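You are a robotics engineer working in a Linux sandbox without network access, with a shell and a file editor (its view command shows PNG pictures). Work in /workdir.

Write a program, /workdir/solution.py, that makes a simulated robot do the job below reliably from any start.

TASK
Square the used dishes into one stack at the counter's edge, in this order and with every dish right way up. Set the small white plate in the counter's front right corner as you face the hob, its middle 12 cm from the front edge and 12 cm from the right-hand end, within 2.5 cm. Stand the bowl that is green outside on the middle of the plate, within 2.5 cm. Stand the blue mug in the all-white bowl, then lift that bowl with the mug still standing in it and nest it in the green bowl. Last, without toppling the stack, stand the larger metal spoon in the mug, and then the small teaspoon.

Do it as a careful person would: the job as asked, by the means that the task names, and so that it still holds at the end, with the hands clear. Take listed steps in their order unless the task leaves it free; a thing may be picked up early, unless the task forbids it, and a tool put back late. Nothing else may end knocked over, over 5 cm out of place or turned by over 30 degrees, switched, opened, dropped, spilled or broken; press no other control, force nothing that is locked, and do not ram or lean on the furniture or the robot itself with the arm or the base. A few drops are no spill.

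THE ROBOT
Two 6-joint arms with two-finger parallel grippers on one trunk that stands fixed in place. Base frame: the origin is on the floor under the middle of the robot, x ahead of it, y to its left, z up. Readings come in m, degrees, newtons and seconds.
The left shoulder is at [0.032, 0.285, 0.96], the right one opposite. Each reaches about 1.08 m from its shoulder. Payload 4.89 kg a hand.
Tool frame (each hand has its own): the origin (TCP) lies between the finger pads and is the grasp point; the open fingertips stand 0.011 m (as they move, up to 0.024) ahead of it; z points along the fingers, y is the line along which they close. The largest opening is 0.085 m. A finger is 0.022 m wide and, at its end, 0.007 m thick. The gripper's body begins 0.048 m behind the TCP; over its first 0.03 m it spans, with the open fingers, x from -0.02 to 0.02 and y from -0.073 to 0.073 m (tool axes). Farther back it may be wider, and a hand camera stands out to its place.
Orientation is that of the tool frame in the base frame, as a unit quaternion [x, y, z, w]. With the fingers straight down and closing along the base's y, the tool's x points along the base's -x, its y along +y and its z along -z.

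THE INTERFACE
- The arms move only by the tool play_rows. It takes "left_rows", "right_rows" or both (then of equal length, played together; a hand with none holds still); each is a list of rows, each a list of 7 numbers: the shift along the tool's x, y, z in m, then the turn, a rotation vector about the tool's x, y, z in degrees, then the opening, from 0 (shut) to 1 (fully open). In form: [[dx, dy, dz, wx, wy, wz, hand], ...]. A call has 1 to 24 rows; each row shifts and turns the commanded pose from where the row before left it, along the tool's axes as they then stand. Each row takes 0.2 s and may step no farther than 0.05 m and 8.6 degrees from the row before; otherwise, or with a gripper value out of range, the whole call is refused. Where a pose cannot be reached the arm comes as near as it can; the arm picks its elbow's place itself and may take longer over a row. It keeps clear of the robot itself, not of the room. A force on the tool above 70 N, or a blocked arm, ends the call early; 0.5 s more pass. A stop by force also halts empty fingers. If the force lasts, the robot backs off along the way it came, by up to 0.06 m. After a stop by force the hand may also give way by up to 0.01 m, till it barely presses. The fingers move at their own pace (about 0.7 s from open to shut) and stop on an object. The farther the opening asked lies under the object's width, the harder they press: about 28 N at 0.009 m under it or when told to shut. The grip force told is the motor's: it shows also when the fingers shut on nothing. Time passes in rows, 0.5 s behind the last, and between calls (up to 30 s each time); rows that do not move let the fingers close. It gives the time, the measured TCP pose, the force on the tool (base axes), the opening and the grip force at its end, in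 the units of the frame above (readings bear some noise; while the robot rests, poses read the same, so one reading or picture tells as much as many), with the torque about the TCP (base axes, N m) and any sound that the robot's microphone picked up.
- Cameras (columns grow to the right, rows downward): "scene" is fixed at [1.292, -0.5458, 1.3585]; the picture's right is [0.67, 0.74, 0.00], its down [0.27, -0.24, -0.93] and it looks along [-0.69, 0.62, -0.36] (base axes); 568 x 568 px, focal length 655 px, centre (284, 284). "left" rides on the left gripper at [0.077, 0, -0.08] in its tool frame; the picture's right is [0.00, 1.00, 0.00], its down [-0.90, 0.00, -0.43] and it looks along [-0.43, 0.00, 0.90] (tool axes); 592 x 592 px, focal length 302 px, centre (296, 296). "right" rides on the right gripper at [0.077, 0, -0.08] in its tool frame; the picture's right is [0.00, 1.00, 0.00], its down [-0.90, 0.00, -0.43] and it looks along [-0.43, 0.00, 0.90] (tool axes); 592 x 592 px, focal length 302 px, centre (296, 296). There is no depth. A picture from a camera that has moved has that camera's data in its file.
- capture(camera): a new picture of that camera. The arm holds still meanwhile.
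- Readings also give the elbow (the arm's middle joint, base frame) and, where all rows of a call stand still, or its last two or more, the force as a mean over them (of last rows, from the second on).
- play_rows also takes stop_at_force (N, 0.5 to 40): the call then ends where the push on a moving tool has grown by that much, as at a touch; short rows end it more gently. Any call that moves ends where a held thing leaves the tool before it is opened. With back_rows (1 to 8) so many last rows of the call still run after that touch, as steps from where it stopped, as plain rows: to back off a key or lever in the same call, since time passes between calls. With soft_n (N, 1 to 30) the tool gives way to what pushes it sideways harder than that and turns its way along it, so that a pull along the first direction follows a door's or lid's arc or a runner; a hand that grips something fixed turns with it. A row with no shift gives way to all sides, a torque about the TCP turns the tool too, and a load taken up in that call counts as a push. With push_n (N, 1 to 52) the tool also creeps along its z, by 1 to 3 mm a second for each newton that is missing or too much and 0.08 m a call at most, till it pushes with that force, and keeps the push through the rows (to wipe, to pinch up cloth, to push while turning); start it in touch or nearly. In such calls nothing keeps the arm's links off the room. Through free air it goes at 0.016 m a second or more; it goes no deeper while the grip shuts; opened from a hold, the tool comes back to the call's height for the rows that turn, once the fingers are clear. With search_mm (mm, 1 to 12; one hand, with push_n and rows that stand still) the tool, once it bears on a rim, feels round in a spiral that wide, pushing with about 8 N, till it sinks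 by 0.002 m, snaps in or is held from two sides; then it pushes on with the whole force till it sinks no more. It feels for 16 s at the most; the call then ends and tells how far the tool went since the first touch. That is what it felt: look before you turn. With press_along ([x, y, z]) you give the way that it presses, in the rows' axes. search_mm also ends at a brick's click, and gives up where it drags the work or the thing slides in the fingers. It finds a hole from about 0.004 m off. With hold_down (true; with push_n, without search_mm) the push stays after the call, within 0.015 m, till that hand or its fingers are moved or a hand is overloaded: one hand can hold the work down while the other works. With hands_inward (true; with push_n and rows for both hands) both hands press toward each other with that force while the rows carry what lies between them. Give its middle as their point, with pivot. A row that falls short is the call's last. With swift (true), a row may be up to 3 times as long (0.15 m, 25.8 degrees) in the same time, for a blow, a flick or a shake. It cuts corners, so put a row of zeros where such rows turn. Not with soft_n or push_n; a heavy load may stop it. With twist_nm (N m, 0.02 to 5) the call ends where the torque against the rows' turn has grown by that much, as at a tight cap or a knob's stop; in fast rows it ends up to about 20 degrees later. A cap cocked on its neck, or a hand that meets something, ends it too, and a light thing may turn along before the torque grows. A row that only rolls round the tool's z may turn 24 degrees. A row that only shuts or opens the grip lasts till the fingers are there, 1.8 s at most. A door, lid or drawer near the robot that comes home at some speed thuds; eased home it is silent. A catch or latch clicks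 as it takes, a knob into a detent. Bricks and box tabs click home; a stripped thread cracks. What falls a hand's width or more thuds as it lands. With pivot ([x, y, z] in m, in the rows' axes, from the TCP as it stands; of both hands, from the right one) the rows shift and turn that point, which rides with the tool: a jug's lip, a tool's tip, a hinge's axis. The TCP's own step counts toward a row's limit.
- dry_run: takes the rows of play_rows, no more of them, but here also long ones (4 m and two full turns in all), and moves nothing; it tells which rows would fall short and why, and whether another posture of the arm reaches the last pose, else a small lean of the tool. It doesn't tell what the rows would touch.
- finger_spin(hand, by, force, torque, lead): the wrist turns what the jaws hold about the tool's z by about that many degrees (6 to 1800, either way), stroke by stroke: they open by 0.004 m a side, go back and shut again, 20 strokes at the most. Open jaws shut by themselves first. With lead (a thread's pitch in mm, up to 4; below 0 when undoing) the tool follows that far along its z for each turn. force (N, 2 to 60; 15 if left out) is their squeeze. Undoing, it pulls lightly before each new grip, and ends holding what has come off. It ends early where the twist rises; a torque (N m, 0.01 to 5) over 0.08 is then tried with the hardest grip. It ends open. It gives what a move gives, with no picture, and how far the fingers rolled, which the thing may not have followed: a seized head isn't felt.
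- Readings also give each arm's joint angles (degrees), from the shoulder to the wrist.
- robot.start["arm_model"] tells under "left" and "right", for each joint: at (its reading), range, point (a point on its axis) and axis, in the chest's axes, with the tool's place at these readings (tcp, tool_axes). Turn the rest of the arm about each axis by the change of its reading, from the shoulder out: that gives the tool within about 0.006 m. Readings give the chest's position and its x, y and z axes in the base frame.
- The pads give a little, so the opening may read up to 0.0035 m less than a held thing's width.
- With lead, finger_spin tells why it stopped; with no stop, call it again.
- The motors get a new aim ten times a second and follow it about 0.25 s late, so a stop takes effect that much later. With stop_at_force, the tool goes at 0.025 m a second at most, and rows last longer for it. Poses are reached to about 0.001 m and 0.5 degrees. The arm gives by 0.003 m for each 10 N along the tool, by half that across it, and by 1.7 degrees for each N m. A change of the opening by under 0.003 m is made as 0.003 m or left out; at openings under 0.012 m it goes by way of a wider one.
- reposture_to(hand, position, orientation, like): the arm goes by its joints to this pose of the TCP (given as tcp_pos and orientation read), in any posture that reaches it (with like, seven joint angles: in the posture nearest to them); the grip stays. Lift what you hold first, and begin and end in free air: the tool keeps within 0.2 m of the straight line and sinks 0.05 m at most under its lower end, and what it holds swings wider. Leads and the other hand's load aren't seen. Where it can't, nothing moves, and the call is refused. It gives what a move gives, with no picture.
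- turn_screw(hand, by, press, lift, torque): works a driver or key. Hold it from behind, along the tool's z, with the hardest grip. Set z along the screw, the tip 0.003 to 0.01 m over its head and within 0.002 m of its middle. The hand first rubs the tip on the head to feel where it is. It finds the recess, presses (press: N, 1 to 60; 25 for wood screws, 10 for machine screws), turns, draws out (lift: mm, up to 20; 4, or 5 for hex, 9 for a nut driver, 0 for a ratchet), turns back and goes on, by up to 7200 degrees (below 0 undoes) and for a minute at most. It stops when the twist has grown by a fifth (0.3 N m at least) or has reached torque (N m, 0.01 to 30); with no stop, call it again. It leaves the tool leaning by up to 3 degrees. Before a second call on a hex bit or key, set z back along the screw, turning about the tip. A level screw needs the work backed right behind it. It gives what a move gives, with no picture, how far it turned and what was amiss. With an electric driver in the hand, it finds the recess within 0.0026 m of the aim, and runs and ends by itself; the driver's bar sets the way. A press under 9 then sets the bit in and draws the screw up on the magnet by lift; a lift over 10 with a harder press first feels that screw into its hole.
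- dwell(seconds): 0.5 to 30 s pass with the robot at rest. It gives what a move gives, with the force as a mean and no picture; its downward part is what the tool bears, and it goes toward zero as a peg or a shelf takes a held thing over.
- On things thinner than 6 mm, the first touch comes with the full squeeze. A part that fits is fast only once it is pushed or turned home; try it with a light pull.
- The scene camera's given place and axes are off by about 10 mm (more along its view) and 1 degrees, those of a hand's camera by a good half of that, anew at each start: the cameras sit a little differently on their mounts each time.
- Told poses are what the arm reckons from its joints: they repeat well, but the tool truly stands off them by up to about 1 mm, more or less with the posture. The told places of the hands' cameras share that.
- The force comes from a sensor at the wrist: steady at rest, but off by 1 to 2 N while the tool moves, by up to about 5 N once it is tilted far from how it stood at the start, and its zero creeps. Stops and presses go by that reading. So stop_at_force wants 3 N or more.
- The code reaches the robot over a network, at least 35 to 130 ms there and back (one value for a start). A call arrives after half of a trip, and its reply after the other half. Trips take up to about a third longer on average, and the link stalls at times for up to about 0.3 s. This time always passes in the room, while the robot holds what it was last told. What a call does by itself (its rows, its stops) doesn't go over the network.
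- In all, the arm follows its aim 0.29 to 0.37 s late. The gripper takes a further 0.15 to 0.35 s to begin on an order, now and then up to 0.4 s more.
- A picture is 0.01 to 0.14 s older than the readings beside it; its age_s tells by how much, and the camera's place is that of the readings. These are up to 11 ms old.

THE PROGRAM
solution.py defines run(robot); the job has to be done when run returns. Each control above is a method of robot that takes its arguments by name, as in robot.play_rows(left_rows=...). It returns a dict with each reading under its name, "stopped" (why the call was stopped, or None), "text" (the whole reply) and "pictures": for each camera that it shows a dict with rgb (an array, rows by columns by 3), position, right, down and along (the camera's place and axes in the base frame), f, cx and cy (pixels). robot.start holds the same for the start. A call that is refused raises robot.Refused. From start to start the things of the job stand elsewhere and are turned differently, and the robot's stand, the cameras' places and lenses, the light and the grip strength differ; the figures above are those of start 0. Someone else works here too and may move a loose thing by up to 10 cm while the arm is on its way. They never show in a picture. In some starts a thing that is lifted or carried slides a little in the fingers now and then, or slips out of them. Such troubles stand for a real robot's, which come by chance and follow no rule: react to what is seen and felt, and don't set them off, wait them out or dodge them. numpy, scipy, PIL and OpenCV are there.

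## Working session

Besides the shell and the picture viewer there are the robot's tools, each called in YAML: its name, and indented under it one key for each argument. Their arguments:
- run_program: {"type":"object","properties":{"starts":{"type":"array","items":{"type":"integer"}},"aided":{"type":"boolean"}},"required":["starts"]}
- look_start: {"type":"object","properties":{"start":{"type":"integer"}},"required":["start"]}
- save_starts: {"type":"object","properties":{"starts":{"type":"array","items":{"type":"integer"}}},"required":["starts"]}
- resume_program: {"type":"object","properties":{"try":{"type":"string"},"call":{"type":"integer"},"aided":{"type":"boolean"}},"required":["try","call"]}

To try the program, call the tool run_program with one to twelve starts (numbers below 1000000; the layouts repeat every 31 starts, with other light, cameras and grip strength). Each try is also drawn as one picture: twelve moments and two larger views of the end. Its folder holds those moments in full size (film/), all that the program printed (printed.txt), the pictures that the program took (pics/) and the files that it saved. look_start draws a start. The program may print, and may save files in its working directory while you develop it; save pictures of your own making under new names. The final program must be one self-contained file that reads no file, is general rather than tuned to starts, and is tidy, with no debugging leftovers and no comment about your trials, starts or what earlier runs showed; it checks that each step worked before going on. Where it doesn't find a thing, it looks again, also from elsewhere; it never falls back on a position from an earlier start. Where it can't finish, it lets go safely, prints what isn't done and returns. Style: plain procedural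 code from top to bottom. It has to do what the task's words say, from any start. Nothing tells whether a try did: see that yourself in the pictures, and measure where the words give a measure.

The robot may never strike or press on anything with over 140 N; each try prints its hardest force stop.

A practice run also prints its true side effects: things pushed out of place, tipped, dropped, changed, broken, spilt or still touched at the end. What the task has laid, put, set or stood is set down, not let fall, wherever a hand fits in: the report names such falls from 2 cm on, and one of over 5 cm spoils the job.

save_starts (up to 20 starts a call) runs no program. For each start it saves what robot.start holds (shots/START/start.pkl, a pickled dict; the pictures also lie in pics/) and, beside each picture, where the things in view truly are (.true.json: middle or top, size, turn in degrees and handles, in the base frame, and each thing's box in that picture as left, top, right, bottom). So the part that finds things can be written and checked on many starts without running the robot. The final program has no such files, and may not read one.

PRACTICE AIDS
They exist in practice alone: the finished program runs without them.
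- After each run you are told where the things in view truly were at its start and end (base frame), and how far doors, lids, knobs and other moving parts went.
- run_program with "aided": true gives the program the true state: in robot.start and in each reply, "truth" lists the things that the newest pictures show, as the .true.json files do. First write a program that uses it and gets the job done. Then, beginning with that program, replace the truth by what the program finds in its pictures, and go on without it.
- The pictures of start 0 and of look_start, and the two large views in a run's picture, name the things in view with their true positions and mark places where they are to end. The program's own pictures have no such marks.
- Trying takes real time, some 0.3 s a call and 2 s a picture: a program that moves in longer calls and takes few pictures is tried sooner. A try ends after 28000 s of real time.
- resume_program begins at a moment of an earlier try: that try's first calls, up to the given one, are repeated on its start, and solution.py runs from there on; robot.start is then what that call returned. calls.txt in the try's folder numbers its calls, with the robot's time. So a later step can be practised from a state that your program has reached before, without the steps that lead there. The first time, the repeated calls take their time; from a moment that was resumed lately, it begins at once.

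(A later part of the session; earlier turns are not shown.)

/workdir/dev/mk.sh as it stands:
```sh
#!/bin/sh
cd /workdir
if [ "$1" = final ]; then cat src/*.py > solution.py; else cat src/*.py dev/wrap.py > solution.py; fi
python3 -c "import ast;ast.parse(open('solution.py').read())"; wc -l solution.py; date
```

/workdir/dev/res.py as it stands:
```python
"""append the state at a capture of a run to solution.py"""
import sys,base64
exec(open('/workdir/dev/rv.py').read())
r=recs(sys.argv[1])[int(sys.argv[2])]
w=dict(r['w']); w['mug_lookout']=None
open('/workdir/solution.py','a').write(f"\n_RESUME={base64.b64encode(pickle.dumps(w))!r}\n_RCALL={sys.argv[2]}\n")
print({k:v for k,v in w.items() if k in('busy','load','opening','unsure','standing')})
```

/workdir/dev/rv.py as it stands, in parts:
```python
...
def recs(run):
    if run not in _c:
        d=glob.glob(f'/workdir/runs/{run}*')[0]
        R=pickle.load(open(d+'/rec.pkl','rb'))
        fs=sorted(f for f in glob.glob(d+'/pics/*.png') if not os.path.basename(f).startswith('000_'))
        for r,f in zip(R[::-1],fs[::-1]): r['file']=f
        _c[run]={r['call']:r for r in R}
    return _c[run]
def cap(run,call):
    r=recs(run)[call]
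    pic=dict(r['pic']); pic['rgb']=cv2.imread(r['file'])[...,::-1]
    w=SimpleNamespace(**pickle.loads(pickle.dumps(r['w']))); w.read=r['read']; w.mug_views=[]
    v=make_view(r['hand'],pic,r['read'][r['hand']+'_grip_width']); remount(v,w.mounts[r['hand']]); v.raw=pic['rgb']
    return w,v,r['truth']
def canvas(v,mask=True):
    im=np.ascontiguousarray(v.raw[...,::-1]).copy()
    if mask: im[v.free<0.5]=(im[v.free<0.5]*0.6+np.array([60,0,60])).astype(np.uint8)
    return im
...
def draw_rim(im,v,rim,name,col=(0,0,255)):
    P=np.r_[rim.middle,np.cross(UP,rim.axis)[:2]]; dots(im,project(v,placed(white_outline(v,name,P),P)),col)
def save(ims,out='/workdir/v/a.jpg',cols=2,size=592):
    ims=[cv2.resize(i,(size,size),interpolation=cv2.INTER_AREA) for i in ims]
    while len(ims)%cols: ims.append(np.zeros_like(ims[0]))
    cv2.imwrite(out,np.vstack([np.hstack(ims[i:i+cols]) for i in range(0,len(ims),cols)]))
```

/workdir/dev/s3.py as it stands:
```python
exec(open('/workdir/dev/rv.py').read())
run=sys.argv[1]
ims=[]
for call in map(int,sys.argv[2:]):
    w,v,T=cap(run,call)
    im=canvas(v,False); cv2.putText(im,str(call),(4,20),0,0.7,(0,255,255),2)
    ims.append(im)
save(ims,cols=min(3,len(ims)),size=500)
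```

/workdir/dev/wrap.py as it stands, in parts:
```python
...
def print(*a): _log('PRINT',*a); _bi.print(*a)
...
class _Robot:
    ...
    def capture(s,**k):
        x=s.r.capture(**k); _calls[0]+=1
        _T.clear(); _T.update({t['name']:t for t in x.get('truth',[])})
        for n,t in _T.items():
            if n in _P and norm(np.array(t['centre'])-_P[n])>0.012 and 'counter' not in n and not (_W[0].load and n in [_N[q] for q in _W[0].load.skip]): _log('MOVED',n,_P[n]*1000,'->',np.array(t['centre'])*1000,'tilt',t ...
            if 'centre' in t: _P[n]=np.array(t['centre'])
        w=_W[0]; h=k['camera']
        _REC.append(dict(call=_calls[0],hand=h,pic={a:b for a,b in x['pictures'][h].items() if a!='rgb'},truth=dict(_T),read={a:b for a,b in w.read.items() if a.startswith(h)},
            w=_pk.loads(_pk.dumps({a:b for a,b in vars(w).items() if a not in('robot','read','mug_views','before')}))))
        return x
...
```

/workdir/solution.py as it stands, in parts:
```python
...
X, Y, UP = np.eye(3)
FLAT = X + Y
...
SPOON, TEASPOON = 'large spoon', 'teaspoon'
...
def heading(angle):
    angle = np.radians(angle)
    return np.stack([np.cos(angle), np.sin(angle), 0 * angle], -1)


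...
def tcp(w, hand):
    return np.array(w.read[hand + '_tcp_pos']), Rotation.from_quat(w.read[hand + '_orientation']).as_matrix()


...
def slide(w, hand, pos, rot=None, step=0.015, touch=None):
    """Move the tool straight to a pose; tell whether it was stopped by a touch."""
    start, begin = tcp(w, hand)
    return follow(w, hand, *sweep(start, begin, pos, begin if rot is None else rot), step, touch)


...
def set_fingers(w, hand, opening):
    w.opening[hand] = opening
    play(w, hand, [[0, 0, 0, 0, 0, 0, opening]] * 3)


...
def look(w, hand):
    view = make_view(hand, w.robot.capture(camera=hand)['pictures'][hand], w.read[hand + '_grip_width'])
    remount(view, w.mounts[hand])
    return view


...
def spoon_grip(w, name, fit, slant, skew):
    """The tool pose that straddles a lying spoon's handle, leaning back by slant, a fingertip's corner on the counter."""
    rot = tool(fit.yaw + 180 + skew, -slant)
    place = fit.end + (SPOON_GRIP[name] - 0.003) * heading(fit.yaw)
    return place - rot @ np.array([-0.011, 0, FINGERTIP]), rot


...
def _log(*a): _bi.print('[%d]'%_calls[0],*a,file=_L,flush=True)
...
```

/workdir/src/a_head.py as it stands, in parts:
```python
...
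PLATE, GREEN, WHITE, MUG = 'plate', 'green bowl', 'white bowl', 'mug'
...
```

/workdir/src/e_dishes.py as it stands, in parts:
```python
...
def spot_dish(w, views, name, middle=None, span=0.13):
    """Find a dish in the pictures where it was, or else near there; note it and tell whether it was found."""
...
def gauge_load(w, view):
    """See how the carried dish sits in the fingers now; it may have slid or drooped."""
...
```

```bash
cd /workdir; sed -n '/PLAN mug/,$p' runs/018_start6/log.txt | cut -c1-170 | head -34; echo ------; sed -n '/PLAN green/,$p' runs/018_start2/log.txt | cut -c1-170 | head -64
```

```text
[70] PLAN mug right az 138 z [ 1.7  2.  -9.7] spin 15
[72] MOVED onion slice [979.  65. 928.] -> [977.  65. 941.] tilt 170
[72] spot mug True sup [1.0] [ 948.5 -358.3 1004.5] tilt 1.1 err[ 2.1 -0.5 -0. ] T(yaw -44 tilt 0) handle 316
[73]    . right n15 [0.9143, -0.3431, 1.0432] F [-0.5, 0.0, -1.1] w 0.0266 gf 0.1 
[74] MOVED tomato [1215. -225.  954.] -> [1200. -150.  953.] tilt 0
[74] spot mug True sup [0.98] [ 948.5 -358.1 1005.2] tilt 0.8 err[ 2.2 -0.3  0.7] T(yaw -44 tilt 0) handle 316
[75]    . right n9 [0.9212, -0.3341, 1.0011] F [-0.4, 0.0, -0.3] w 0.0266 gf 0.0 
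[76]    . right n3 [0.9213, -0.3342, 1.0011] F [0.2, -0.2, -0.1] w 0.0068 gf 30.9 
[77]    . right n7 [0.921, -0.3337, 1.0262] F [-0.1, 0.0, -3.8] w 0.0068 gf 30.8 
[77] route right zmax 1.101 zmed 1.087 n 58
[78]    . right n24 [0.705, 0.0074, 1.0599] F [0.6, -0.5, -3.6] w 0.0065 gf 31.1 
[79]    . right n20 [0.4889, 0.3507, 1.0944] F [-0.2, -0.5, -3.5] w 0.0065 gf 31.1 
[80] gauge mug sup [0.85, 0.85, 0.48, 0.16] [ -2.5 -35.7  -3.2] tilt 6.9 err[-1.3 -5.8  1.6] T(yaw -21 tilt 7)
[80] spot white bowl True sup [1.0] [527.2 333.3 977.5] tilt 1.0 err[ 0.2  0.3 -0.5] T(yaw -76 tilt 0) 
[81]    . right n8 [0.4879, 0.3488, 1.0928] F [-0.2, -0.4, -3.1] w 0.0065 gf 30.2 
[82] gauge mug sup [0.82, 0.82, 0.52, 0.17] [ -2.4 -36.1  -3.7] tilt 0.2 err[0.  0.4 2.1] T(yaw -21 tilt 1)
[82] spot white bowl True sup [1.0] [527.6 333.3 977.5] tilt 1.0 err[ 0.6  0.3 -0.5] T(yaw -76 tilt 0) 
[83]    . right n22 [0.4885, 0.3512, 1.015] F [0.2, -0.4, -2.1] w 0.0065 gf 30.6 in row 22 (right hand): TOUCH; the
[84]    . right n3 [0.4887, 0.3512, 1.0151] F [-0.2, -0.5, -0.9] w 0.0259 gf 0.0 
[86] PRINT Trying again: the right arm fell short.
[87]    . right n3 [0.4825, 0.3393, 1.1132] F [-0.8, -0.4, -1.1] w 0.0259 gf 0.1 
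[88] PRINT Trying again: the right arm fell short.
[89]    . right n3 [0.4818, 0.3374, 1.1216] F [-0.3, -0.5, -1.2] w 0.0259 gf 0.0 
[90] PRINT Trying again: the right arm fell short.
[91]    . right n3 [0.4798, 0.3348, 1.1289] F [0.0, -0.5, -0.8] w 0.0259 gf 0.1 
[92] PRINT Trying again: the right arm fell short.
[93]    . right n3 [0.4783, 0.3327, 1.1368] F [0.0, -0.3, -0.7] w 0.0259 gf 0.1 
[94] PRINT Trying again: the right arm fell short.
[95]    . right n3 [0.4775, 0.33, 1.1445] F [0.0, 0.2, -1.0] w 0.0259 gf 0.2 
[96] PRINT Trying again: the right arm fell short.
[97]    . right n3 [0.4756, 0.3277, 1.1525] F [0.6, 0.4, -1.0] w 0.0259 gf 0.1 
[98] PRINT Trying again: the right arm fell short.
[99]    . right n3 [0.4738, 0.3251, 1.1604] F [0.6, -0.2, -0.7] w 0.0259 gf 0.1 
[100] PRINT Trying again: the right arm fell short.
------
[36] PLAN green bowl right az -120 z [ 1.7  3.  -9.4] spin 0
[38] MOVED onion slice [887. 147. 943.] -> [925. 171. 936.] tilt 166
[38] spot green bowl True sup [1.0] [716.3 148.3 979.4] tilt 0.8 err[ 0.3 -0.7  1.4] T(yaw -176 tilt 0) 
[39]    . right n15 [0.6719, 0.0704, 1.0252] F [-0.2, -0.6, 0.9] w 0.0267 gf 0.1 
[40] spot green bowl True sup [0.99] [716.6 149.1 979. ] tilt 0.2 err[0.6 0.1 1. ] T(yaw -176 tilt 0) 
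[41]    . right n10 [0.6799, 0.0852, 0.9823] F [0.2, -0.5, 0.9] w 0.0267 gf 0.0 
[42]    . right n3 [0.6797, 0.0851, 0.9816] F [0.1, -1.3, 0.5] w 0.0053 gf 36.3 
[43]    . right n7 [0.6794, 0.0851, 1.0065] F [0.1, -0.4, -2.7] w 0.0053 gf 35.5 
[43] route right zmax 1.039 zmed 1.039 n 38
[44]    . right n24 [0.5154, -0.3138, 1.0251] F [0.5, -0.4, -2.7] w 0.0045 gf 35.1 
[45]    . right n5 [0.4849, -0.3891, 1.0252] F [0.3, -0.3, -2.9] w 0.0045 gf 35.1 
[46] gauge green bowl sup [0.98, 0.5, 0.33, 0.0] [ 0.2 69.9 29.6] tilt 1.7 err[0.5 0.8 0.3] T(yaw -173 tilt 2)
[46] spot plate True sup [1.0] [ 519.3 -323.1  930.9] tilt 0.5 err[-0.7 -1.1  0.9] T(yaw -90 tilt 0) 
[47]    . right n12 [0.4821, -0.389, 0.9888] F [0.1, -0.1, -2.1] w 0.0045 gf 35.9 in row 12 (right hand): TOUCH; the
[48]    . right n3 [0.4823, -0.389, 0.989] F [0.3, 0.0, 0.6] w 0.0267 gf 0.0 
[51] MOVED scrap bowl [ 522. -324.  987.] -> [ 520. -324.  950.] tilt 0
[51] spot green bowl True sup [0.99] [ 521.  -323.5  984.7] tilt 0.2 err[1.  0.5 0.7] T(yaw -174 tilt 0) 
[51] PLAN mug right az -180 z [  0.   0. -10.] spin 0
[53] spot mug True sup [1.0] [ 679.2 -412.7 1006.1] tilt 1.0 err[0.7 0.4 1.6] T(yaw 73 tilt 0) handle 72
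[54]    . right n15 [0.6424, -0.4123, 1.0466] F [-0.5, -0.3, 0.2] w 0.0267 gf 0.1 
[55] spot mug True sup [1.0] [ 679.3 -413.  1006.4] tilt 0.6 err[0.8 0.1 1.9] T(yaw 73 tilt 0) handle 72
[56]    . right n10 [0.642, -0.4132, 1.0013] F [0.1, 0.1, 0.4] w 0.0267 gf 0.0 
[57]    . right n3 [0.6421, -0.4136, 1.0019] F [1.4, 1.1, 0.9] w 0.006 gf 37.5 
[58]    . right n7 [0.6418, -0.4137, 1.0263] F [-0.7, 0.1, -3.5] w 0.006 gf 37.6 
[58] route right zmax 1.098 zmed 1.062 n 43
[59]    . right n24 [0.5092, 0.0245, 1.084] F [-0.3, 0.1, -2.9] w 0.006 gf 37.1 
[60]    . right n7 [0.4735, 0.1436, 1.0985] F [-0.7, -0.1, -3.0] w 0.006 gf 37.2 
[61] gauge mug sup [0.97, 0.97, 1.0, 0.52] [-0.  38.2  0.1] tilt 1.1 err[2.6 0.7 0.9] T(yaw 72 tilt 2)
[61] spot white bowl True sup [0.74] [515.1 149.9 980.4] tilt 0.6 err[ 0.1 -0.1  2.4] T(yaw -90 tilt 0) 
[62]    . right n22 [0.4761, 0.1442, 1.018] F [0.4, 1.1, -1.6] w 0.006 gf 37.2 in row 22 (right hand): TOUCH; the
[63]    . right n3 [0.4753, 0.1433, 1.0184] F [-0.2, 0.1, 0.5] w 0.026 gf 0.1 
[66] MOVED mug [ 515.  161. 1050.] -> [518. 161. 971.] tilt 3
[66] spot mug True sup [1.0] [ 515.   144.1 1018.7] tilt 2.4 err[2.6 1.3 0.2] T(yaw 73 tilt 3) handle 72
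[66] PLAN white bowl right az 130 z [ 2.6 -3.1 -9.1] spin 0
[68] spot white bowl True sup [1.0] [514.1 149.9 979.6] tilt 0.3 err[-0.9 -0.1  1.6] T(yaw -90 tilt 0) 
[69]    . right n15 [0.4537, 0.2212, 1.0247] F [0.3, 0.6, 0.2] w 0.022 gf 0.1 
[70] spot white bowl True sup [0.97] [514.3 149.7 979.7] tilt 0.8 err[-0.7 -0.3  1.7] T(yaw -90 tilt 0) 
[71]    . right n10 [0.4664, 0.206, 0.9826] F [0.2, 0.6, 0.0] w 0.022 gf 0.0 
[72]    . right n3 [0.4664, 0.2063, 0.9831] F [0.5, 0.7, -0.4] w 0.0055 gf 36.1 
[73]    . right n7 [0.4667, 0.2054, 1.0075] F [0.2, 0.7, -6.6] w 0.0055 gf 36.3 
[73] route right zmax 1.082 zmed 1.045 n 35
[74]    . right n24 [0.4856, -0.2281, 1.0832] F [0.3, 0.9, -6.4] w 0.0055 gf 36.4 
[75]    . right n3 [0.4722, -0.2664, 1.0842] F [0.4, 0.8, -6.4] w 0.0055 gf 36.4 
[76] gauge white bowl sup [0.8, 0.0, 0.0, 0.0] [  0.6 -71.6  35.2] tilt 6.5 err[ 1.1 -1.7 -3.7] T(yaw -91 tilt 5)
[76] spot green bowl True sup [0.9] [ 521.2 -324.1  984.8] tilt 1.2 err[ 1.2 -0.1  0.8] T(yaw -174 tilt 0) 
[77]    . right n8 [0.4709, -0.2627, 1.0911] F [0.0, 0.3, -6.7] w 0.0055 gf 36.6 
[78] gauge white bowl sup [0.55, 0.45, 0.0, 0.0] [  0.1 -80.4  43.4] tilt 2.8 err[ 10.7 -12.4  -9.6] T(yaw -91 tilt 2)
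[78] spot green bowl True sup [0.92] [ 521.4 -324.   984.5] tilt 0.9 err[1.4 0.  0.5] T(yaw -174 tilt 0) 
[79]    . right n5 [0.4648, -0.2544, 1.0959] F [0.6, 0.9, -6.6] w 0.0055 gf 36.7 
[80] gauge white bowl sup [0.67, 0.43, 0.0, 0.0] [  0.1 -85.9  42.1] tilt 4.9 err[ 14.9 -15.3  -6.9] T(yaw -91 tilt 3)
[80] spot green bowl True sup [0.9] [ 521.7 -324.2  984.2] tilt 0.8 err[ 1.7 -0.2  0.2] T(yaw -174 tilt 0) 
[81]    . right n7 [0.461, -0.2508, 1.0883] F [0.2, 0.6, -6.4] w 0.0055 gf 36.0 
[82] gauge white bowl sup [0.65, 0.4, 0.37, 0.0] [  0.6 -83.8  36.9] tilt 1.7 err[ 12.9 -10.4  -1.2] T(yaw -91 tilt 6)
[82] spot green bowl True sup [0.8] [ 521.6 -324.3  984.1] tilt 0.9 err[ 1.6 -0.3  0.1] T(yaw -174 tilt 0) 
[83]    . right n21 [0.4638, -0.2538, 1.0168] F [0.8, 0.3, -4.3] w 0.0053 gf 36.3 in row 21 (right hand): TOUCH; the
[84]    . right n3 [0.4636, -0.2546, 1.0171] F [0.2, 0.8, -0.4] w 0.022 gf 0.1 
[87] MOVED mug [ 512. -298. 1075.] -> [ 517. -302. 1000.] tilt 4
[87] MOVED cereal bowl [ 506. -311. 1050.] -> [ 512. -315.  975.] tilt 0
[87] spot mug True sup [0.32, 0.96] [ 508.1 -320.9 1050.2] tilt 5.4 err[-1.8 -1.3  2.7] T(yaw 68 tilt 4) handle 68
[87] spot white bowl True sup [0.35, 0.79] [ 484.  -307.2 1012.1] tilt 4.0 err[-28.    7.8   3.1] T(yaw -92 tilt 0) 
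[87] PLAN mug right az -180 z [  0.   0. -10.] spin 0
[89] spot mug True sup [1.0] [ 509.7 -322.4 1047.1] tilt 4.3 err[-0.2 -2.8 -0.4] T(yaw 68 tilt 4) handle 68
[90]    . right n15 [0.4728, -0.3222, 1.0884] F [-0.3, 0.4, 0.6] w 0.026 gf 0.2 
[91] spot mug True sup [0.98] [ 509.8 -322.3 1047.3] tilt 4.6 err[-0.1 -2.7 -0.2] T(yaw 68 tilt 4) handle 68
```

```bash
cd /workdir; cat > dev/s1.py <<'E'
exec(open('/workdir/dev/rv.py').read())
ims=[]
for run,call in (('018_start2',76),('018_start2',78),('018_start2',82),('018_start2',87)):
    w,v,T=cap(run,call)
    im=canvas(v,False)
    if w.load:
        gauge_load(w,v)
    else:
        spot_dish(w,[v],MUG,span=0.05); spot_dish(w,[v],WHITE,span=0.05)
    draw_rim(im,v,w.rim[WHITE],WHITE)
    ims.append(im)
save(ims)
E
python3 dev/s1.py
```

```text
(no output)
```

View /workdir/v/a.jpg

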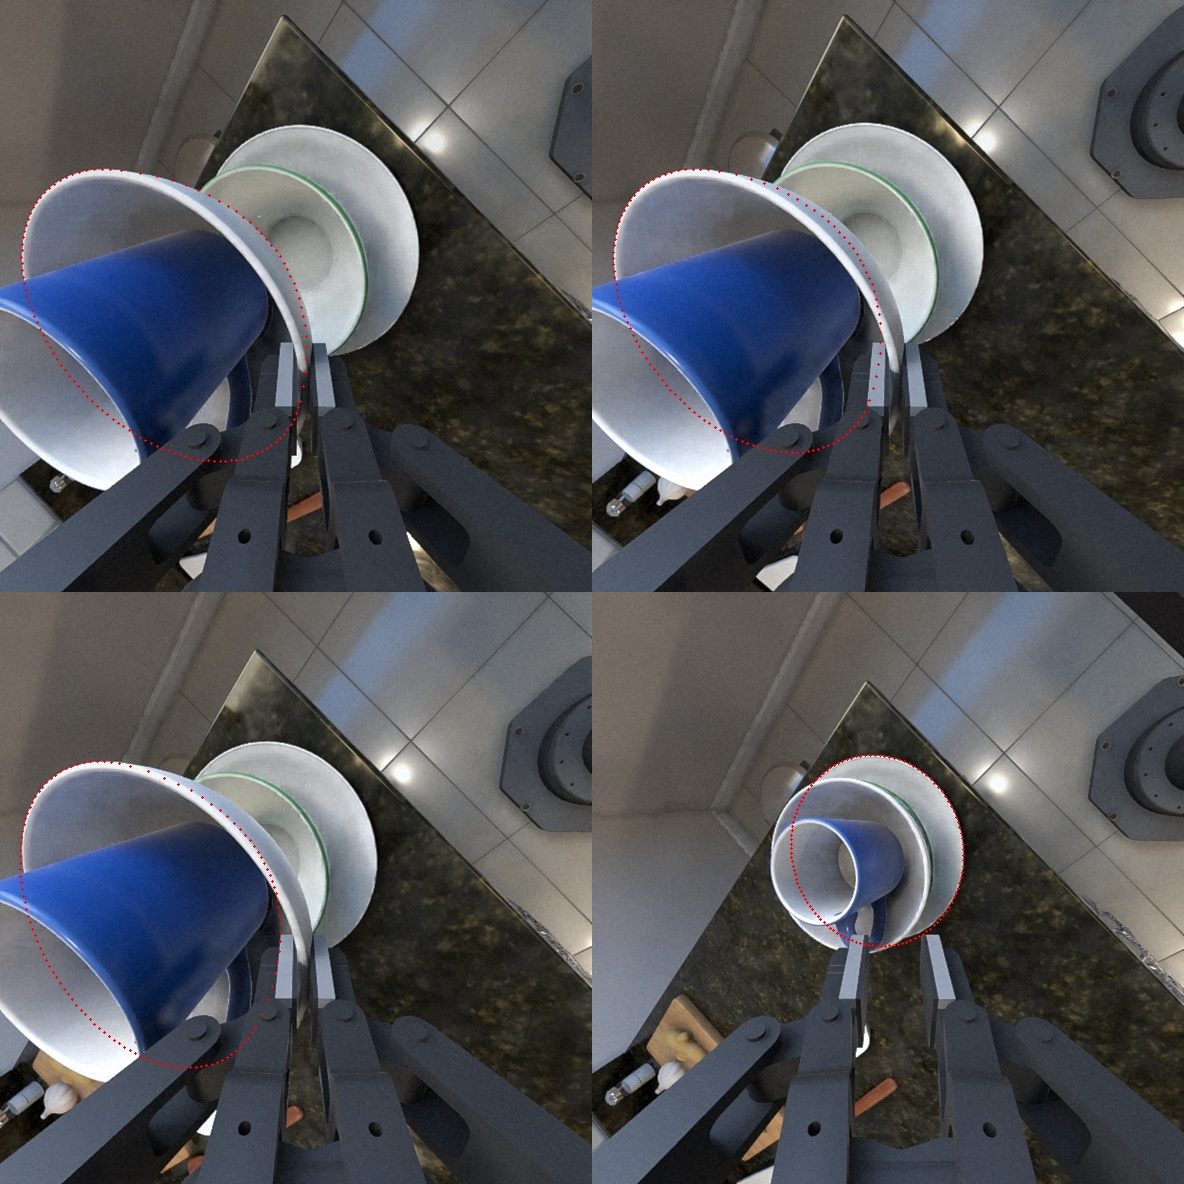

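```bash
cd /workdir; sed -i "s/and 'counter' not in n and/and n in _N.values() and/" dev/wrap.py; sed -n '/PLAN large/,$p' runs/018_start2/log.txt | grep -v "MOVED [ot][no]" | cut -c1-150 | head -90
```

```text
[216] PLAN large spoon ('left', (35, 0))
[219] spoon large spoon True score 0.69 [482.7 449.5 910.7] yaw 82 [-0.8  2.2] T(yaw 82 tilt 0)
[221] spoon large spoon True score 0.72 [483.  448.8 910.7] yaw 82 [-0.5  1.5] T(yaw 82 tilt 0)
[222]    . left n4 [0.4917, 0.5157, 0.9443] F [-1.0, -0.3, 2.6] w 0.0253 gf 0.0 
[223]    . left n7 [0.4919, 0.5156, 0.9354] F [-0.7, -0.2, 3.0] w 0.0253 gf 0.0 in row 7 (left hand): TOUCH; the c
[224]    . left n3 [0.4917, 0.5155, 0.9357] F [-1.2, -0.1, 3.3] w 0.0092 gf 37.8 
[225]    . left n7 [0.4914, 0.5155, 0.9602] F [-0.5, -0.1, 1.4] w 0.0092 gf 38.3 
[225] PLAN upright (-40, 35)
[225] route left zmax 1.196 zmed 1.078 n 61
[226]    . left n24 [0.6008, 0.0685, 1.0889] F [0.6, 0.3, -1.0] w 0.0092 gf 37.8 
[227]    . left n20 [0.5133, -0.3078, 1.1948] F [1.2, -1.1, -3.6] w 0.0092 gf 38.0 
[228] gauge large spoon tip [93.4 -0.  78.6] mid [13.  -0.  28.8] true [10.7 -0.6 29. ] T(yaw 173 tilt 80)
[228] spot mug True sup [0.79] [ 510.1 -314.5 1048.6] tilt 1.3 err[ 1.4  1.4 -0.9] T(yaw 86 tilt 1) handle 88
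[229]    . left n5 [0.5251, -0.3077, 1.1945] F [0.6, -1.2, -3.5] w 0.0092 gf 37.7 
[230]    . left n12 [0.5249, -0.3079, 1.1341] F [0.9, -1.2, -3.3] w 0.0092 gf 37.2 
[231]    . left n21 [0.5126, -0.3057, 1.0809] F [1.4, -1.9, -2.7] w 0.0092 gf 37.9 in row 21 (left hand): TOUCH; the 
[232]    . left n3 [0.5136, -0.3065, 1.081] F [1.4, -1.5, -2.8] w 0.0215 gf 0.1 
[235] MOVED spoon [ 521. -319. 1167.] -> [ 548. -326. 1034.] tilt 51
[235] spot mug True sup [0.9] [ 518.7 -315.7 1048.1] tilt 8.1 err[ 6.4  0.3 -0.4] T(yaw 88 tilt 9) handle 92
[235] handles [342, 84, 108, 142] T(yaw 164 tilt 51) T(yaw 111 tilt 0) T(yaw 88 tilt 9)
[235] spot white bowl True sup [0.85] [ 509.8 -308.1 1009. ] tilt 1.1 err[-0.2  0.9 -0. ] T(yaw -81 tilt 0) 
[235] spot plate True sup [0.89] [ 519.  -321.1  931.3] tilt 0.8 err[-0.   0.9  1.3] T(yaw -90 tilt 0) 
[237] spoon teaspoon True score 0.69 [618.1 371.1 910.7] yaw 111 [-1.7 -0.4] T(yaw 111 tilt 0)
[239] spoon teaspoon True score 0.71 [618.9 370.5 910.7] yaw 111 [-1.2 -1.1] T(yaw 111 tilt 0)
[239] PLAN teaspoon ('left', (35, 0))
[241] spoon teaspoon True score 0.67 [619.4 372.3 910.7] yaw 111 [-1.   0.6] T(yaw 111 tilt 0)
[243] MOVED teaspoon [595. 437. 917.] -> [536. 377. 917.] tilt 18
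[243] spoon teaspoon False score 0.19 [620.2 372.2 910.7] yaw 108 [62.5 61.8] T(yaw 116 tilt 18)
[245] spoon teaspoon True score 0.73 [563.7 313.1 910.7] yaw 115 [-1.5 -0.3] T(yaw 116 tilt 18)
[247] spoon teaspoon True score 0.70 [564.4 313.4 910.7] yaw 115 [-1.  -0.1] T(yaw 116 tilt 18)
[247] PLAN teaspoon ('left', (35, 0))
[249] spoon teaspoon True score 0.64 [564.4 313.9 910.7] yaw 115 [-1.   0.4] T(yaw 116 tilt 18)
[251] spoon teaspoon True score 0.56 [563.7 315.1 910.7] yaw 115 [-2.   1.4] T(yaw 116 tilt 18)
[252]    . left n4 [0.5447, 0.3552, 0.9446] F [0.1, 1.0, 2.8] w 0.0253 gf 0.1 
[253]    . left n7 [0.5451, 0.3552, 0.9359] F [-0.3, 0.8, 3.6] w 0.0253 gf 0.0 in row 7 (left hand): TOUCH; the c
[254]    . left n3 [0.5451, 0.355, 0.9361] F [-0.4, 0.7, 3.7] w 0.0073 gf 37.9 
[255]    . left n7 [0.5447, 0.3552, 0.9609] F [-0.1, 0.7, 2.3] w 0.0073 gf 37.1 
[255] PLAN upright (20, 35)
[255] route left zmax 1.170 zmed 1.066 n 50
[256]    . left n24 [0.5679, 0.2761, 0.9856] F [-0.2, 0.7, 1.8] w 0.0 gf 28.3 in row 6 (left hand): the held thing left the tool; the commanded pose i
[256] PRINT Trying again: the teaspoon slipped out of the fingers.
[257]    . left n3 [0.568, 0.2764, 0.9853] F [-0.1, 0.9, 1.8] w 0.0187 gf 0.1 
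[260] MOVED teaspoon [536. 377. 917.] -> [552. 333. 917.] tilt 5
[260] spoon teaspoon True score 0.74 [600.7 283.6 910.7] yaw 135 [-0.9 -0.1] T(yaw 136 tilt 5)
[262] spoon teaspoon True score 0.72 [600.6 283.1 910.7] yaw 135 [-0.9 -0.4] T(yaw 136 tilt 5)
[262] PLAN teaspoon ('left', (35, 0))
[264] spoon teaspoon True score 0.69 [601.4 284.2 910.7] yaw 135 [-0.4  0.4] T(yaw 136 tilt 5)
[266] spoon teaspoon True score 0.71 [600.7 285.2 910.7] yaw 135 [-1.2  1.3] T(yaw 136 tilt 5)
[267]    . left n4 [0.5692, 0.3165, 0.9438] F [-0.2, 1.2, 3.0] w 0.0253 gf 0.1 
[268]    . left n7 [0.569, 0.3169, 0.9358] F [0.0, 1.3, 3.5] w 0.0253 gf 0.3 in row 7 (left hand): TOUCH; the c
[269]    . left n3 [0.569, 0.3168, 0.936] F [-0.5, 0.7, 3.5] w 0.0073 gf 38.1 
[270]    . left n7 [0.5691, 0.3168, 0.9609] F [0.3, 1.4, 2.2] w 0.0073 gf 37.3 
[270] PLAN upright (20, 35)
[270] route left zmax 1.170 zmed 1.066 n 48
[271]    . left n24 [0.5927, 0.2164, 0.993] F [0.4, 1.1, 1.3] w 0.0 gf 27.6 in row 7 (left hand): the held thing left the tool; the commanded pose is 
[271] PRINT Trying again: the teaspoon slipped out of the fingers.
[272]    . left n3 [0.5927, 0.2166, 0.9929] F [0.3, 1.0, 1.4] w 0.0187 gf 0.2 
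[275] MOVED teaspoon [552. 333. 917.] -> [573. 271. 917.] tilt 18
[275] spoon teaspoon True score 0.70 [622.6 222.5 910.7] yaw 136 [-1.  -0.1] T(yaw 138 tilt 18)
[277] spoon teaspoon True score 0.67 [622.3 222.2 910.7] yaw 136 [-1.1 -0.3] T(yaw 138 tilt 18)
[277] PLAN teaspoon ('right', (35, 0))
[281] spoon teaspoon True score 0.68 [623.5 222.8 910.7] yaw 136 [-0.   0.3] T(yaw 138 tilt 18)
[283] spoon teaspoon True score 0.61 [624.2 222.2 910.7] yaw 137 [ 0.3 -0.7] T(yaw 138 tilt 18)
[284]    . right n4 [0.5913, 0.253, 0.9448] F [-1.1, -0.9, 1.0] w 0.026 gf 0.1 
[285]    . right n7 [0.5922, 0.2523, 0.9356] F [-1.3, -1.2, 2.0] w 0.026 gf 0.1 in row 7 (right hand): TOUCH; the 
[286]    . right n3 [0.5922, 0.2522, 0.9359] F [-1.1, -1.0, 2.0] w 0.0073 gf 37.4 
[287]    . right n7 [0.5922, 0.2521, 0.9609] F [-1.2, -1.3, 0.2] w 0.0 gf 30.7 in row 7 (right hand): the held thing left the tool; the commanded pose
[287] PRINT Trying again: the teaspoon slipped out of the fingers.
[288]    . right n3 [0.5922, 0.2521, 0.9609] F [-1.1, -0.9, 0.3] w 0.0187 gf 0.1 
[289] route none right [ 579.7  247.6 1129.4]
[289] route none right [ 550.   234.1 1110.7]
[289] PRINT Trying again: the right arm has no way to go.
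[290]    . right n3 [0.6113, 0.2341, 0.9982] F [-1.5, -0.7, 0.1] w 0.0848 gf 0.1 
[291] route none right [ 579.7  247.6 1129.4]
[291] route none right [ 550.   217.  1110.7]
[291] PRINT Trying again: the right arm has no way to go.
[292]    . right n3 [0.6294, 0.217, 1.0352] F [-1.1, -0.9, 0.3] w 0.0848 gf 0.1 
[293] PRINT Trying again: the right arm fell short.
[294]    . right n3 [0.641, 0.2045, 1.0587] F [-1.0, -0.9, 0.6] w 0.0848 gf 0.0 
[295] PRINT Trying again: the right arm fell short.
[296]    . right n3 [0.6432, 0.199, 1.0648] F [-1.1, -0.8, 0.1] w 0.0848 gf 0.0 
[297] PRINT Trying again: the right arm fell short.
[298]    . right n3 [0.6451, 0.1946, 1.071] F [-1.2, -0.8, 0.5] w 0.0848 gf 0.1 
[299] PRINT Trying again: the right arm fell short.
[300]    . right n3 [0.6474, 0.1901, 1.0777] F [-1.6, -1.2, 0.5] w 0.0848 gf 0.1 
[301] PRINT Trying again: the right arm fell short.
[302]    . right n3 [0.6495, 0.1857, 1.084] F [-0.7, -0.9, 0.6] w 0.0848 gf 0.0 
[303] PRINT Trying again: the right arm fell short.
[305] PRINT Not done: the teaspoon in the mug.
[305] real time 1244
```

```bash
cd /workdir; python3 dev/s3.py 018_start2 241 251 266 283 235 260; python3 - <<'E'
exec(open('/workdir/dev/rv.py').read())
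R=recs('018_start2')
for c in (241,243,251,266,283): print(c,R[c]['truth']['teaspoon'])
E
sed -n '/PLAN large/,$p' runs/018_start4/log.txt | grep -v "MOVED [ot][no]" | cut -c1-150 | head -60
```

```text
241 {'name': 'teaspoon', 'centre': [0.595, 0.437, 0.917], 'size': [0.14, 0.029, 0.014], 'yaw': 111.0, 'tilt': 0, 'foot_top_z': [0.91, 0.924], 'handles': [[0.602, 0.419, 0.917]]}
243 {'name': 'teaspoon', 'centre': [0.536, 0.377, 0.917], 'size': [0.14, 0.029, 0.014], 'yaw': 116.0, 'tilt': 18, 'foot_top_z': [0.906, 0.929], 'handles': [[0.544, 0.359, 0.917]]}
251 {'name': 'teaspoon', 'centre': [0.536, 0.377, 0.917], 'size': [0.14, 0.029, 0.014], 'yaw': 116.0, 'tilt': 18, 'foot_top_z': [0.906, 0.929], 'handles': [[0.544, 0.359, 0.917]]}
266 {'name': 'teaspoon', 'centre': [0.552, 0.333, 0.917], 'size': [0.14, 0.029, 0.014], 'yaw': 136.0, 'tilt': 5, 'foot_top_z': [0.909, 0.925], 'handles': [[0.566, 0.319, 0.917]]}
283 {'name': 'teaspoon', 'centre': [0.573, 0.271, 0.917], 'size': [0.14, 0.029, 0.014], 'yaw': 138.0, 'tilt': 18, 'foot_top_z': [0.906, 0.929], 'handles': [[0.587, 0.258, 0.917]]}
[90] PLAN large spoon ('left', (35, 0))
[92] spoon large spoon True score 0.74 [606.1 483.1 910.9] yaw 179 [1.6 0.3] T(yaw 178 tilt 0)
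[94] spoon large spoon True score 0.75 [605.5 482.9 910.9] yaw 179 [1.1 0.3] T(yaw 178 tilt 0)
[95]    . left n4 [0.5376, 0.4846, 0.9446] F [-0.3, 0.4, 0.1] w 0.0255 gf 0.0 
[96]    . left n7 [0.5383, 0.4843, 0.9357] F [-1.0, 0.4, 0.4] w 0.0255 gf 0.0 in row 7 (left hand): TOUCH; the c
[97]    . left n3 [0.5383, 0.4842, 0.936] F [-1.6, -0.4, 1.1] w 0.0092 gf 36.8 
[98]    . left n7 [0.5382, 0.485, 0.961] F [-0.6, -0.5, -1.0] w 0.0092 gf 36.5 
[98] PLAN upright (-70, 35)
[98] route left zmax 1.196 zmed 1.079 n 56
[99]    . left n24 [0.6234, 0.1163, 1.0768] F [1.1, 0.1, -1.0] w 0.0 gf 29.4 in row 21 (left hand): the held thing left the tool; the commanded pose i
[99] PRINT Trying again: the large spoon slipped out of the fingers.
[100]    . left n3 [0.6233, 0.1161, 1.077] F [1.2, 0.1, -0.4] w 0.0187 gf 0.0 
[103] MOVED spoon [510. 485. 919.] -> [653. 130. 919.] tilt 0
[103] spoon large spoon True score 0.78 [735.3  82.3 910.9] yaw 150 [ 0.7 -0. ] T(yaw 150 tilt 0)
[105] spoon large spoon True score 0.74 [734.1  82.5 910.9] yaw 149 [-0.3  0.5] T(yaw 150 tilt 0)
[105] PLAN large spoon ('left', (25, 0))
[107] spoon large spoon True score 0.74 [735.7  83.3 910.9] yaw 150 [0.7 0.4] T(yaw 150 tilt 0)
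[109] MOVED chilli [1075. -130.  938.] -> [1040. -130.  939.] tilt 0
[109] spoon large spoon True score 0.77 [735.6  83.2 910.9] yaw 150 [0.7 0.4] T(yaw 150 tilt 0)
[110]    . left n4 [0.6735, 0.1185, 0.9451] F [-0.5, 0.7, 0.7] w 0.026 gf 0.0 
[111]    . left n7 [0.6734, 0.1196, 0.936] F [-1.0, -0.1, 1.4] w 0.026 gf 0.2 in row 7 (left hand): TOUCH; the c
[112]    . left n3 [0.6734, 0.1195, 0.9364] F [-1.0, -0.2, 2.4] w 0.0092 gf 36.4 
[113]    . left n7 [0.6733, 0.1194, 0.9609] F [0.2, -0.5, -0.7] w 0.0092 gf 36.2 
[113] PLAN upright (-70, 35)
[113] route left zmax 1.192 zmed 1.076 n 35
[114]    . left n24 [0.5296, -0.2446, 1.1851] F [1.1, 1.3, -2.2] w 0.0092 gf 36.9 
[115]    . left n2 [0.5229, -0.2622, 1.1914] F [0.3, 1.5, -2.5] w 0.0092 gf 37.0 
[116] gauge large spoon tip [100.5  -0.   61.5] mid [13.3 -0.  24.8] true [13.5 -0.8 25.6] T(yaw 146 tilt 80)
[116] spot mug True sup [0.75] [ 523.3 -270.9 1049.7] tilt 5.1 err[ 6.6 -2.2  1.2] T(yaw -16 tilt 5) handle 344
[117]    . left n6 [0.5389, -0.2708, 1.1917] F [0.2, 1.0, -2.1] w 0.0092 gf 36.8 
[118]    . left n13 [0.5376, -0.2714, 1.1314] F [-0.1, 1.5, -2.5] w 0.0092 gf 36.7 
[119]    . left n21 [0.5248, -0.2678, 1.0802] F [0.6, 0.9, -2.0] w 0.0092 gf 36.8 in row 20 (left hand): TOUCH; the 
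[120]    . left n3 [0.5248, -0.2678, 1.0802] F [0.3, 1.1, -2.6] w 0.0215 gf 0.1 
[123] MOVED spoon [ 524. -276. 1166.] -> [ 540. -288. 1036.] tilt 51
[123] spot mug True sup [0.98] [ 523.2 -271.2 1048.8] tilt 4.7 err[ 6.5 -2.2  0.3] T(yaw -15 tilt 5) handle 344
[123] handles [325, 153, 108] T(yaw 138 tilt 51)  T(yaw -15 tilt 5)
[123] spot white bowl True sup [0.93] [ 525.1 -271.5 1008.7] tilt 1.0 err[ 1.1 -0.5 -0.3] T(yaw -174 tilt 0) 
[123] spot plate True sup [0.89] [ 524.1 -272.5  930.6] tilt 0.5 err[1.1 0.5 0.6] T(yaw -4 tilt 0) 
[125] spoon teaspoon False score 0.44 [815.6 320.8 910.9] yaw 176 [279.8  20. ] T(yaw 13 tilt 0)
[127] spoon teaspoon False score 0.41 [684.  397.4 910.9] yaw 98 [208.7 160.8] T(yaw 13 tilt 0)
[129] spoon teaspoon True score 0.48 [816.2 326.5 910.9] yaw -176 [280.3  16.2] T(yaw 13 tilt 0)
[131] spoon teaspoon False score 0.40 [819.5 325.2 910.9] yaw -178  
[133] spoon teaspoon False score 0.39 [752.3 997.8 910.9] yaw -97  
[135] MOVED turnip chunk [993. 563. 969.] -> [829. 510. 983.] tilt 0
[135] spoon teaspoon True score 0.47 [843.4 318.8 910.9] yaw 173  
[137] spoon teaspoon False score 0.42 [873.2 320.9 910.9] yaw 177  
[139] MOVED turnip chunk [829. 510. 983.] -> [893. 622. 983.] tilt 8
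[139] spoon teaspoon False score 0.45 [930.1 655.  910.9] yaw -158 [399.3 322.6] T(yaw 13 tilt 0)
[141] spoon teaspoon False score 0.40 [797.4 208.3 910.9] yaw -95 [ 326.  -167.5] T(yaw 13 tilt 0)
[143] spoon teaspoon False score 0.43 [818.4 822.5 910.9] yaw -42  
[146] spoon teaspoon False score 0.37 [461.9  26.3 910.9] yaw -73  
[148] spoon teaspoon False score 0.40 [879.9 219.8 910.9] yaw -74  
[150] spoon teaspoon False score 0.43 [ 463.2 -406.   910.9] yaw 107  
[154] MOVED chilli [1040. -130.  939.] -> [1075. -130.  938.] tilt 0
[154] spoon teaspoon False score 0.38 [1007.8 -286.7  910.9] yaw 96  
[154] PRINT Trying again: the teaspoon is nowhere to be seen.
[155]    . right n3 [0.8089, -0.2231, 1.1281] F [0.4, -0.1, -0.7] w 0.0853 gf 0.1 
[159] spoon teaspoon True score 0.73 [398.4 290.1 910.9] yaw 13 [0.5 0.1] T(yaw 13 tilt 0)
[161] spoon teaspoon True score 0.74 [398.7 289.5 910.9] yaw 13 [ 0.8 -0.4] T(yaw 13 tilt 0)
[161] PLAN teaspoon ('right', (35, 0))
```

View /workdir/v/a.jpg

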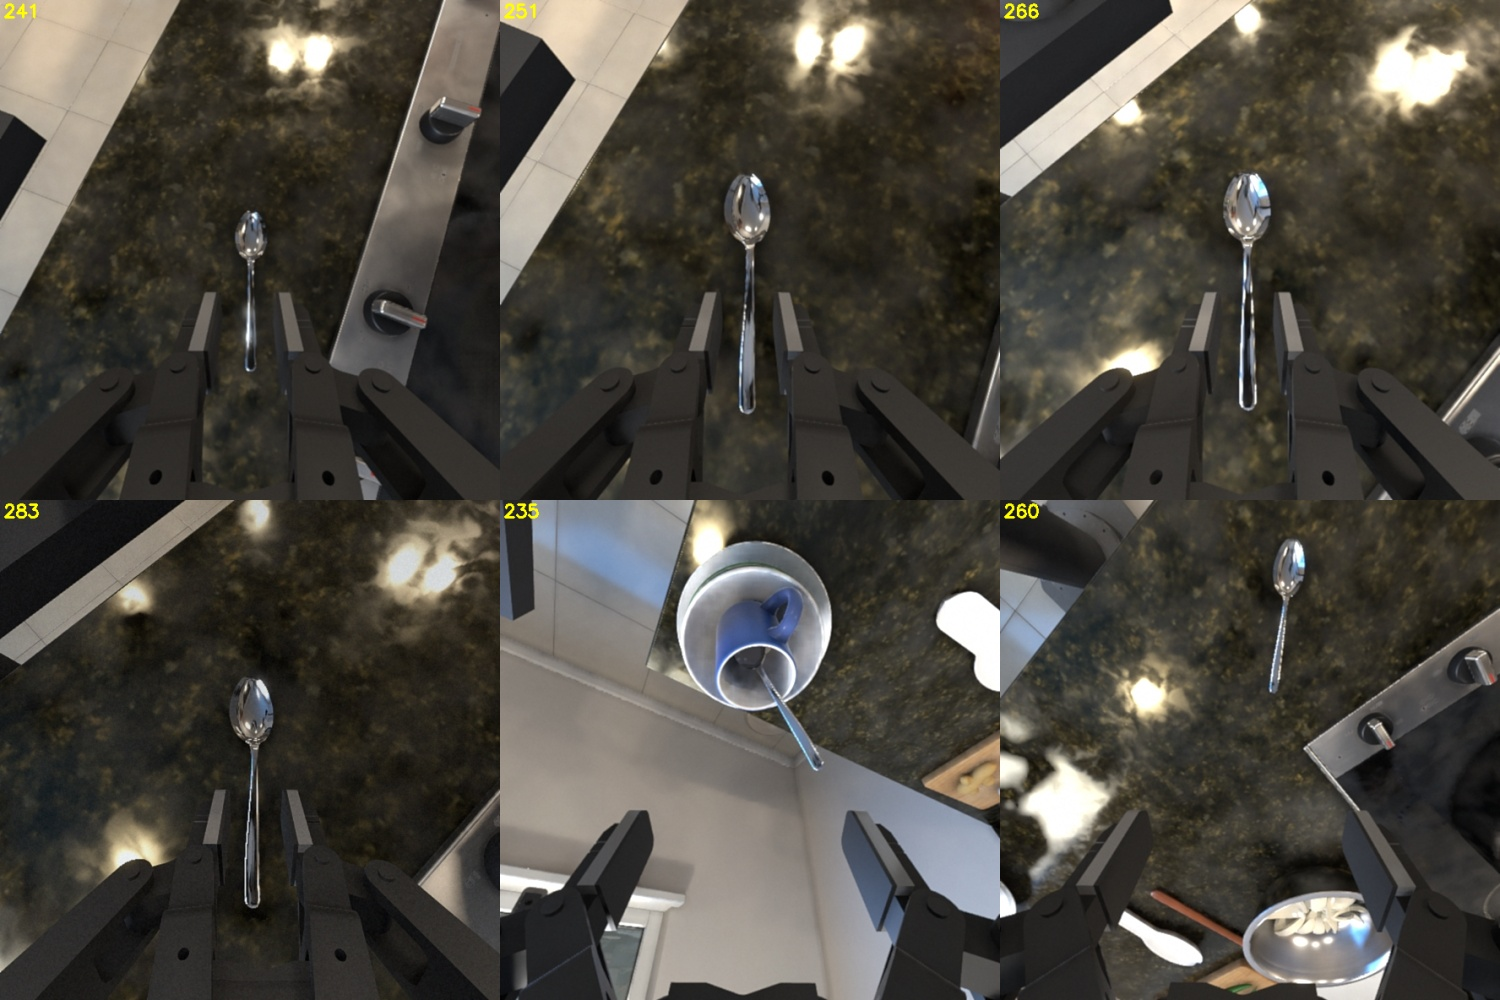

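```bash
cd /workdir; cat > dev/x1.py <<'E'

def work(w):
    hand='left'; name=TEASPOON
    def state(tag):
        look(w,hand); p,R=tcp(w,hand); t=_T.get('teaspoon')
        if t: _log('   X',tag,R.T@(np.array(t['centre'])-p)*1000,R.T@(np.array(t['handles'][0])-p)*1000,'yaw',t['yaw'],'tilt',t['tilt'],'w',w.read[hand+'_grip_width'],'gf',w.read[hand+'_gripper_force'])
        return t
    for squeeze in (0.0,0.045,0.0,0.045,0.03,0.0):
        w.opening[hand]=0.3
        t=state('before'); 
        fit=SimpleNamespace(yaw=t['yaw'],end=np.array(t['centre'])*FLAT+w.top*UP-0.07*heading(t['yaw']))
        pos,rot=spoon_grip(w,name,fit,35,0)
        slide(w,hand,pos+0.03*UP,rot); slide(w, hand, pos + 0.008 * UP, rot, 0.005); slide(w, hand, pos - 0.005 * UP, rot, 0.002, touch=3)
        set_fingers(w,hand,squeeze); state('grip %.3f'%squeeze)
        try:
            slide(w,hand,pos+0.025*UP,step=0.008); state('lift')
            for k in range(5):
                if w.read[hand+'_grip_width']<0.001: break
                slide(w,hand,pos+0.035*UP-0.06*Y,step=0.022); slide(w,hand,pos+0.025*UP,step=0.022); state('move')
        except Trouble as e: _log(e)
        if w.read[hand+'_grip_width']>0.001: slide(w,hand,pos,rot,0.004,touch=3)
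        set_fingers(w,hand,0.3); slide(w,hand,pos+0.05*UP)
E
sh dev/mk.sh; python3 dev/res.py 018_start2 251; cat dev/x1.py >> solution.py
```

```text
1414 solution.py
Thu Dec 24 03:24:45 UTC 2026
{'opening': {'left': 0.3, 'right': 1.0}, 'busy': 'left', 'load': None, 'unsure': set(), 'standing': {'large spoon': np.int64(342)}}
```

resume_program:
  try: "018_start2"
  call: 251
  aided: true

```text
start 2: the program ran to its end; ended at 664 s after 115 calls; force stops 0; side effects: none; picture: runs/019_start2/film.png
truly, at the start (base frame, m): side plate middle [0.535, -0.07, 0.92], turned -90.0 degrees; counter front strip top [0.535, 0.65, 0.91], turned -90.0 degrees; scrap bowl middle [0.716, 0.149, 0.944], turned -176.0 degrees; mug middle [0.684, -0.395, 0.957], turned 73.0 degrees; cereal bowl middle [0.515, 0.15, 0.944], turned -90.0 degrees; spoon middle [0.496, 0.541, 0.919], turned 82.0 degrees; teaspoon middle [0.595, 0.437, 0.917], turned 111.0 degrees; front right knob middle [0.71, 0.35, 0.93], turned to 0.0 degrees (shut 0.0, open 240.0)
truly, at the end (base frame, m): side plate middle [0.519, -0.322, 0.92], turned -90.0 degrees; counter front strip top [0.535, 0.65, 0.91], turned -90.0 degrees; scrap bowl middle [0.508, -0.311, 0.95], turned -164.0 degrees; mug middle [0.513, -0.297, 1.001], turned 88.0 degrees; cereal bowl middle [0.51, -0.309, 0.975], turned -81.0 degrees; spoon middle [0.548, -0.326, 1.034], turned 164.0 degrees; teaspoon middle [0.527, 0.237, 0.917], turned 96.0 degrees; oven temperature dial middle [0.393, 0.48, 0.816], turned to 0.0 degrees (shut 0.0, open 260.0); warming knob middle [0.71, 0.65, 0.93], turned to 0.0 degrees (shut 0.0, open 240.0); back right knob middle [0.71, 0.46, 0.93], turned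 to 0.0 degrees (shut 0.0, open 240.0)
truly, parts that move: front right knob turns from 0 (shut) to 240 (open) degrees: 0 at the start, 0 to 0 on the way, 0 at the end; oven temperature dial turns from 0 (shut) to 260 (open) degrees: 0 at the start, 0 to 0 on the way, 0 at the end; warming knob turns from 0 (shut) to 240 (open) degrees: 0 at the start, 0 to 0 on the way, 0 at the end; oven mode dial turns from 0 (shut) to 270 (open) degrees: 0 at the start, 0 to 0 on the way, 0 at the end; back right knob turns from 0 (shut) to 240 (open) degrees: 0 at the start, 0 to 0 on the way, 0 at the end; top utensil unit drawer slides from 0 (shut) to 475 (open) mm: 0 at the start, 0 to 0 on the way, 0 at the end; back left knob turns from 0 (shut) to 240 (open) degrees: 0 at the start, 0 to 0 on the way, 0 at the end; store cupboard door turns from 0 (shut) to 108 (open) degrees: 0 at the start, 0 to 0 on the way, 0 at the end
Not done: the teaspoon in the mug.
```

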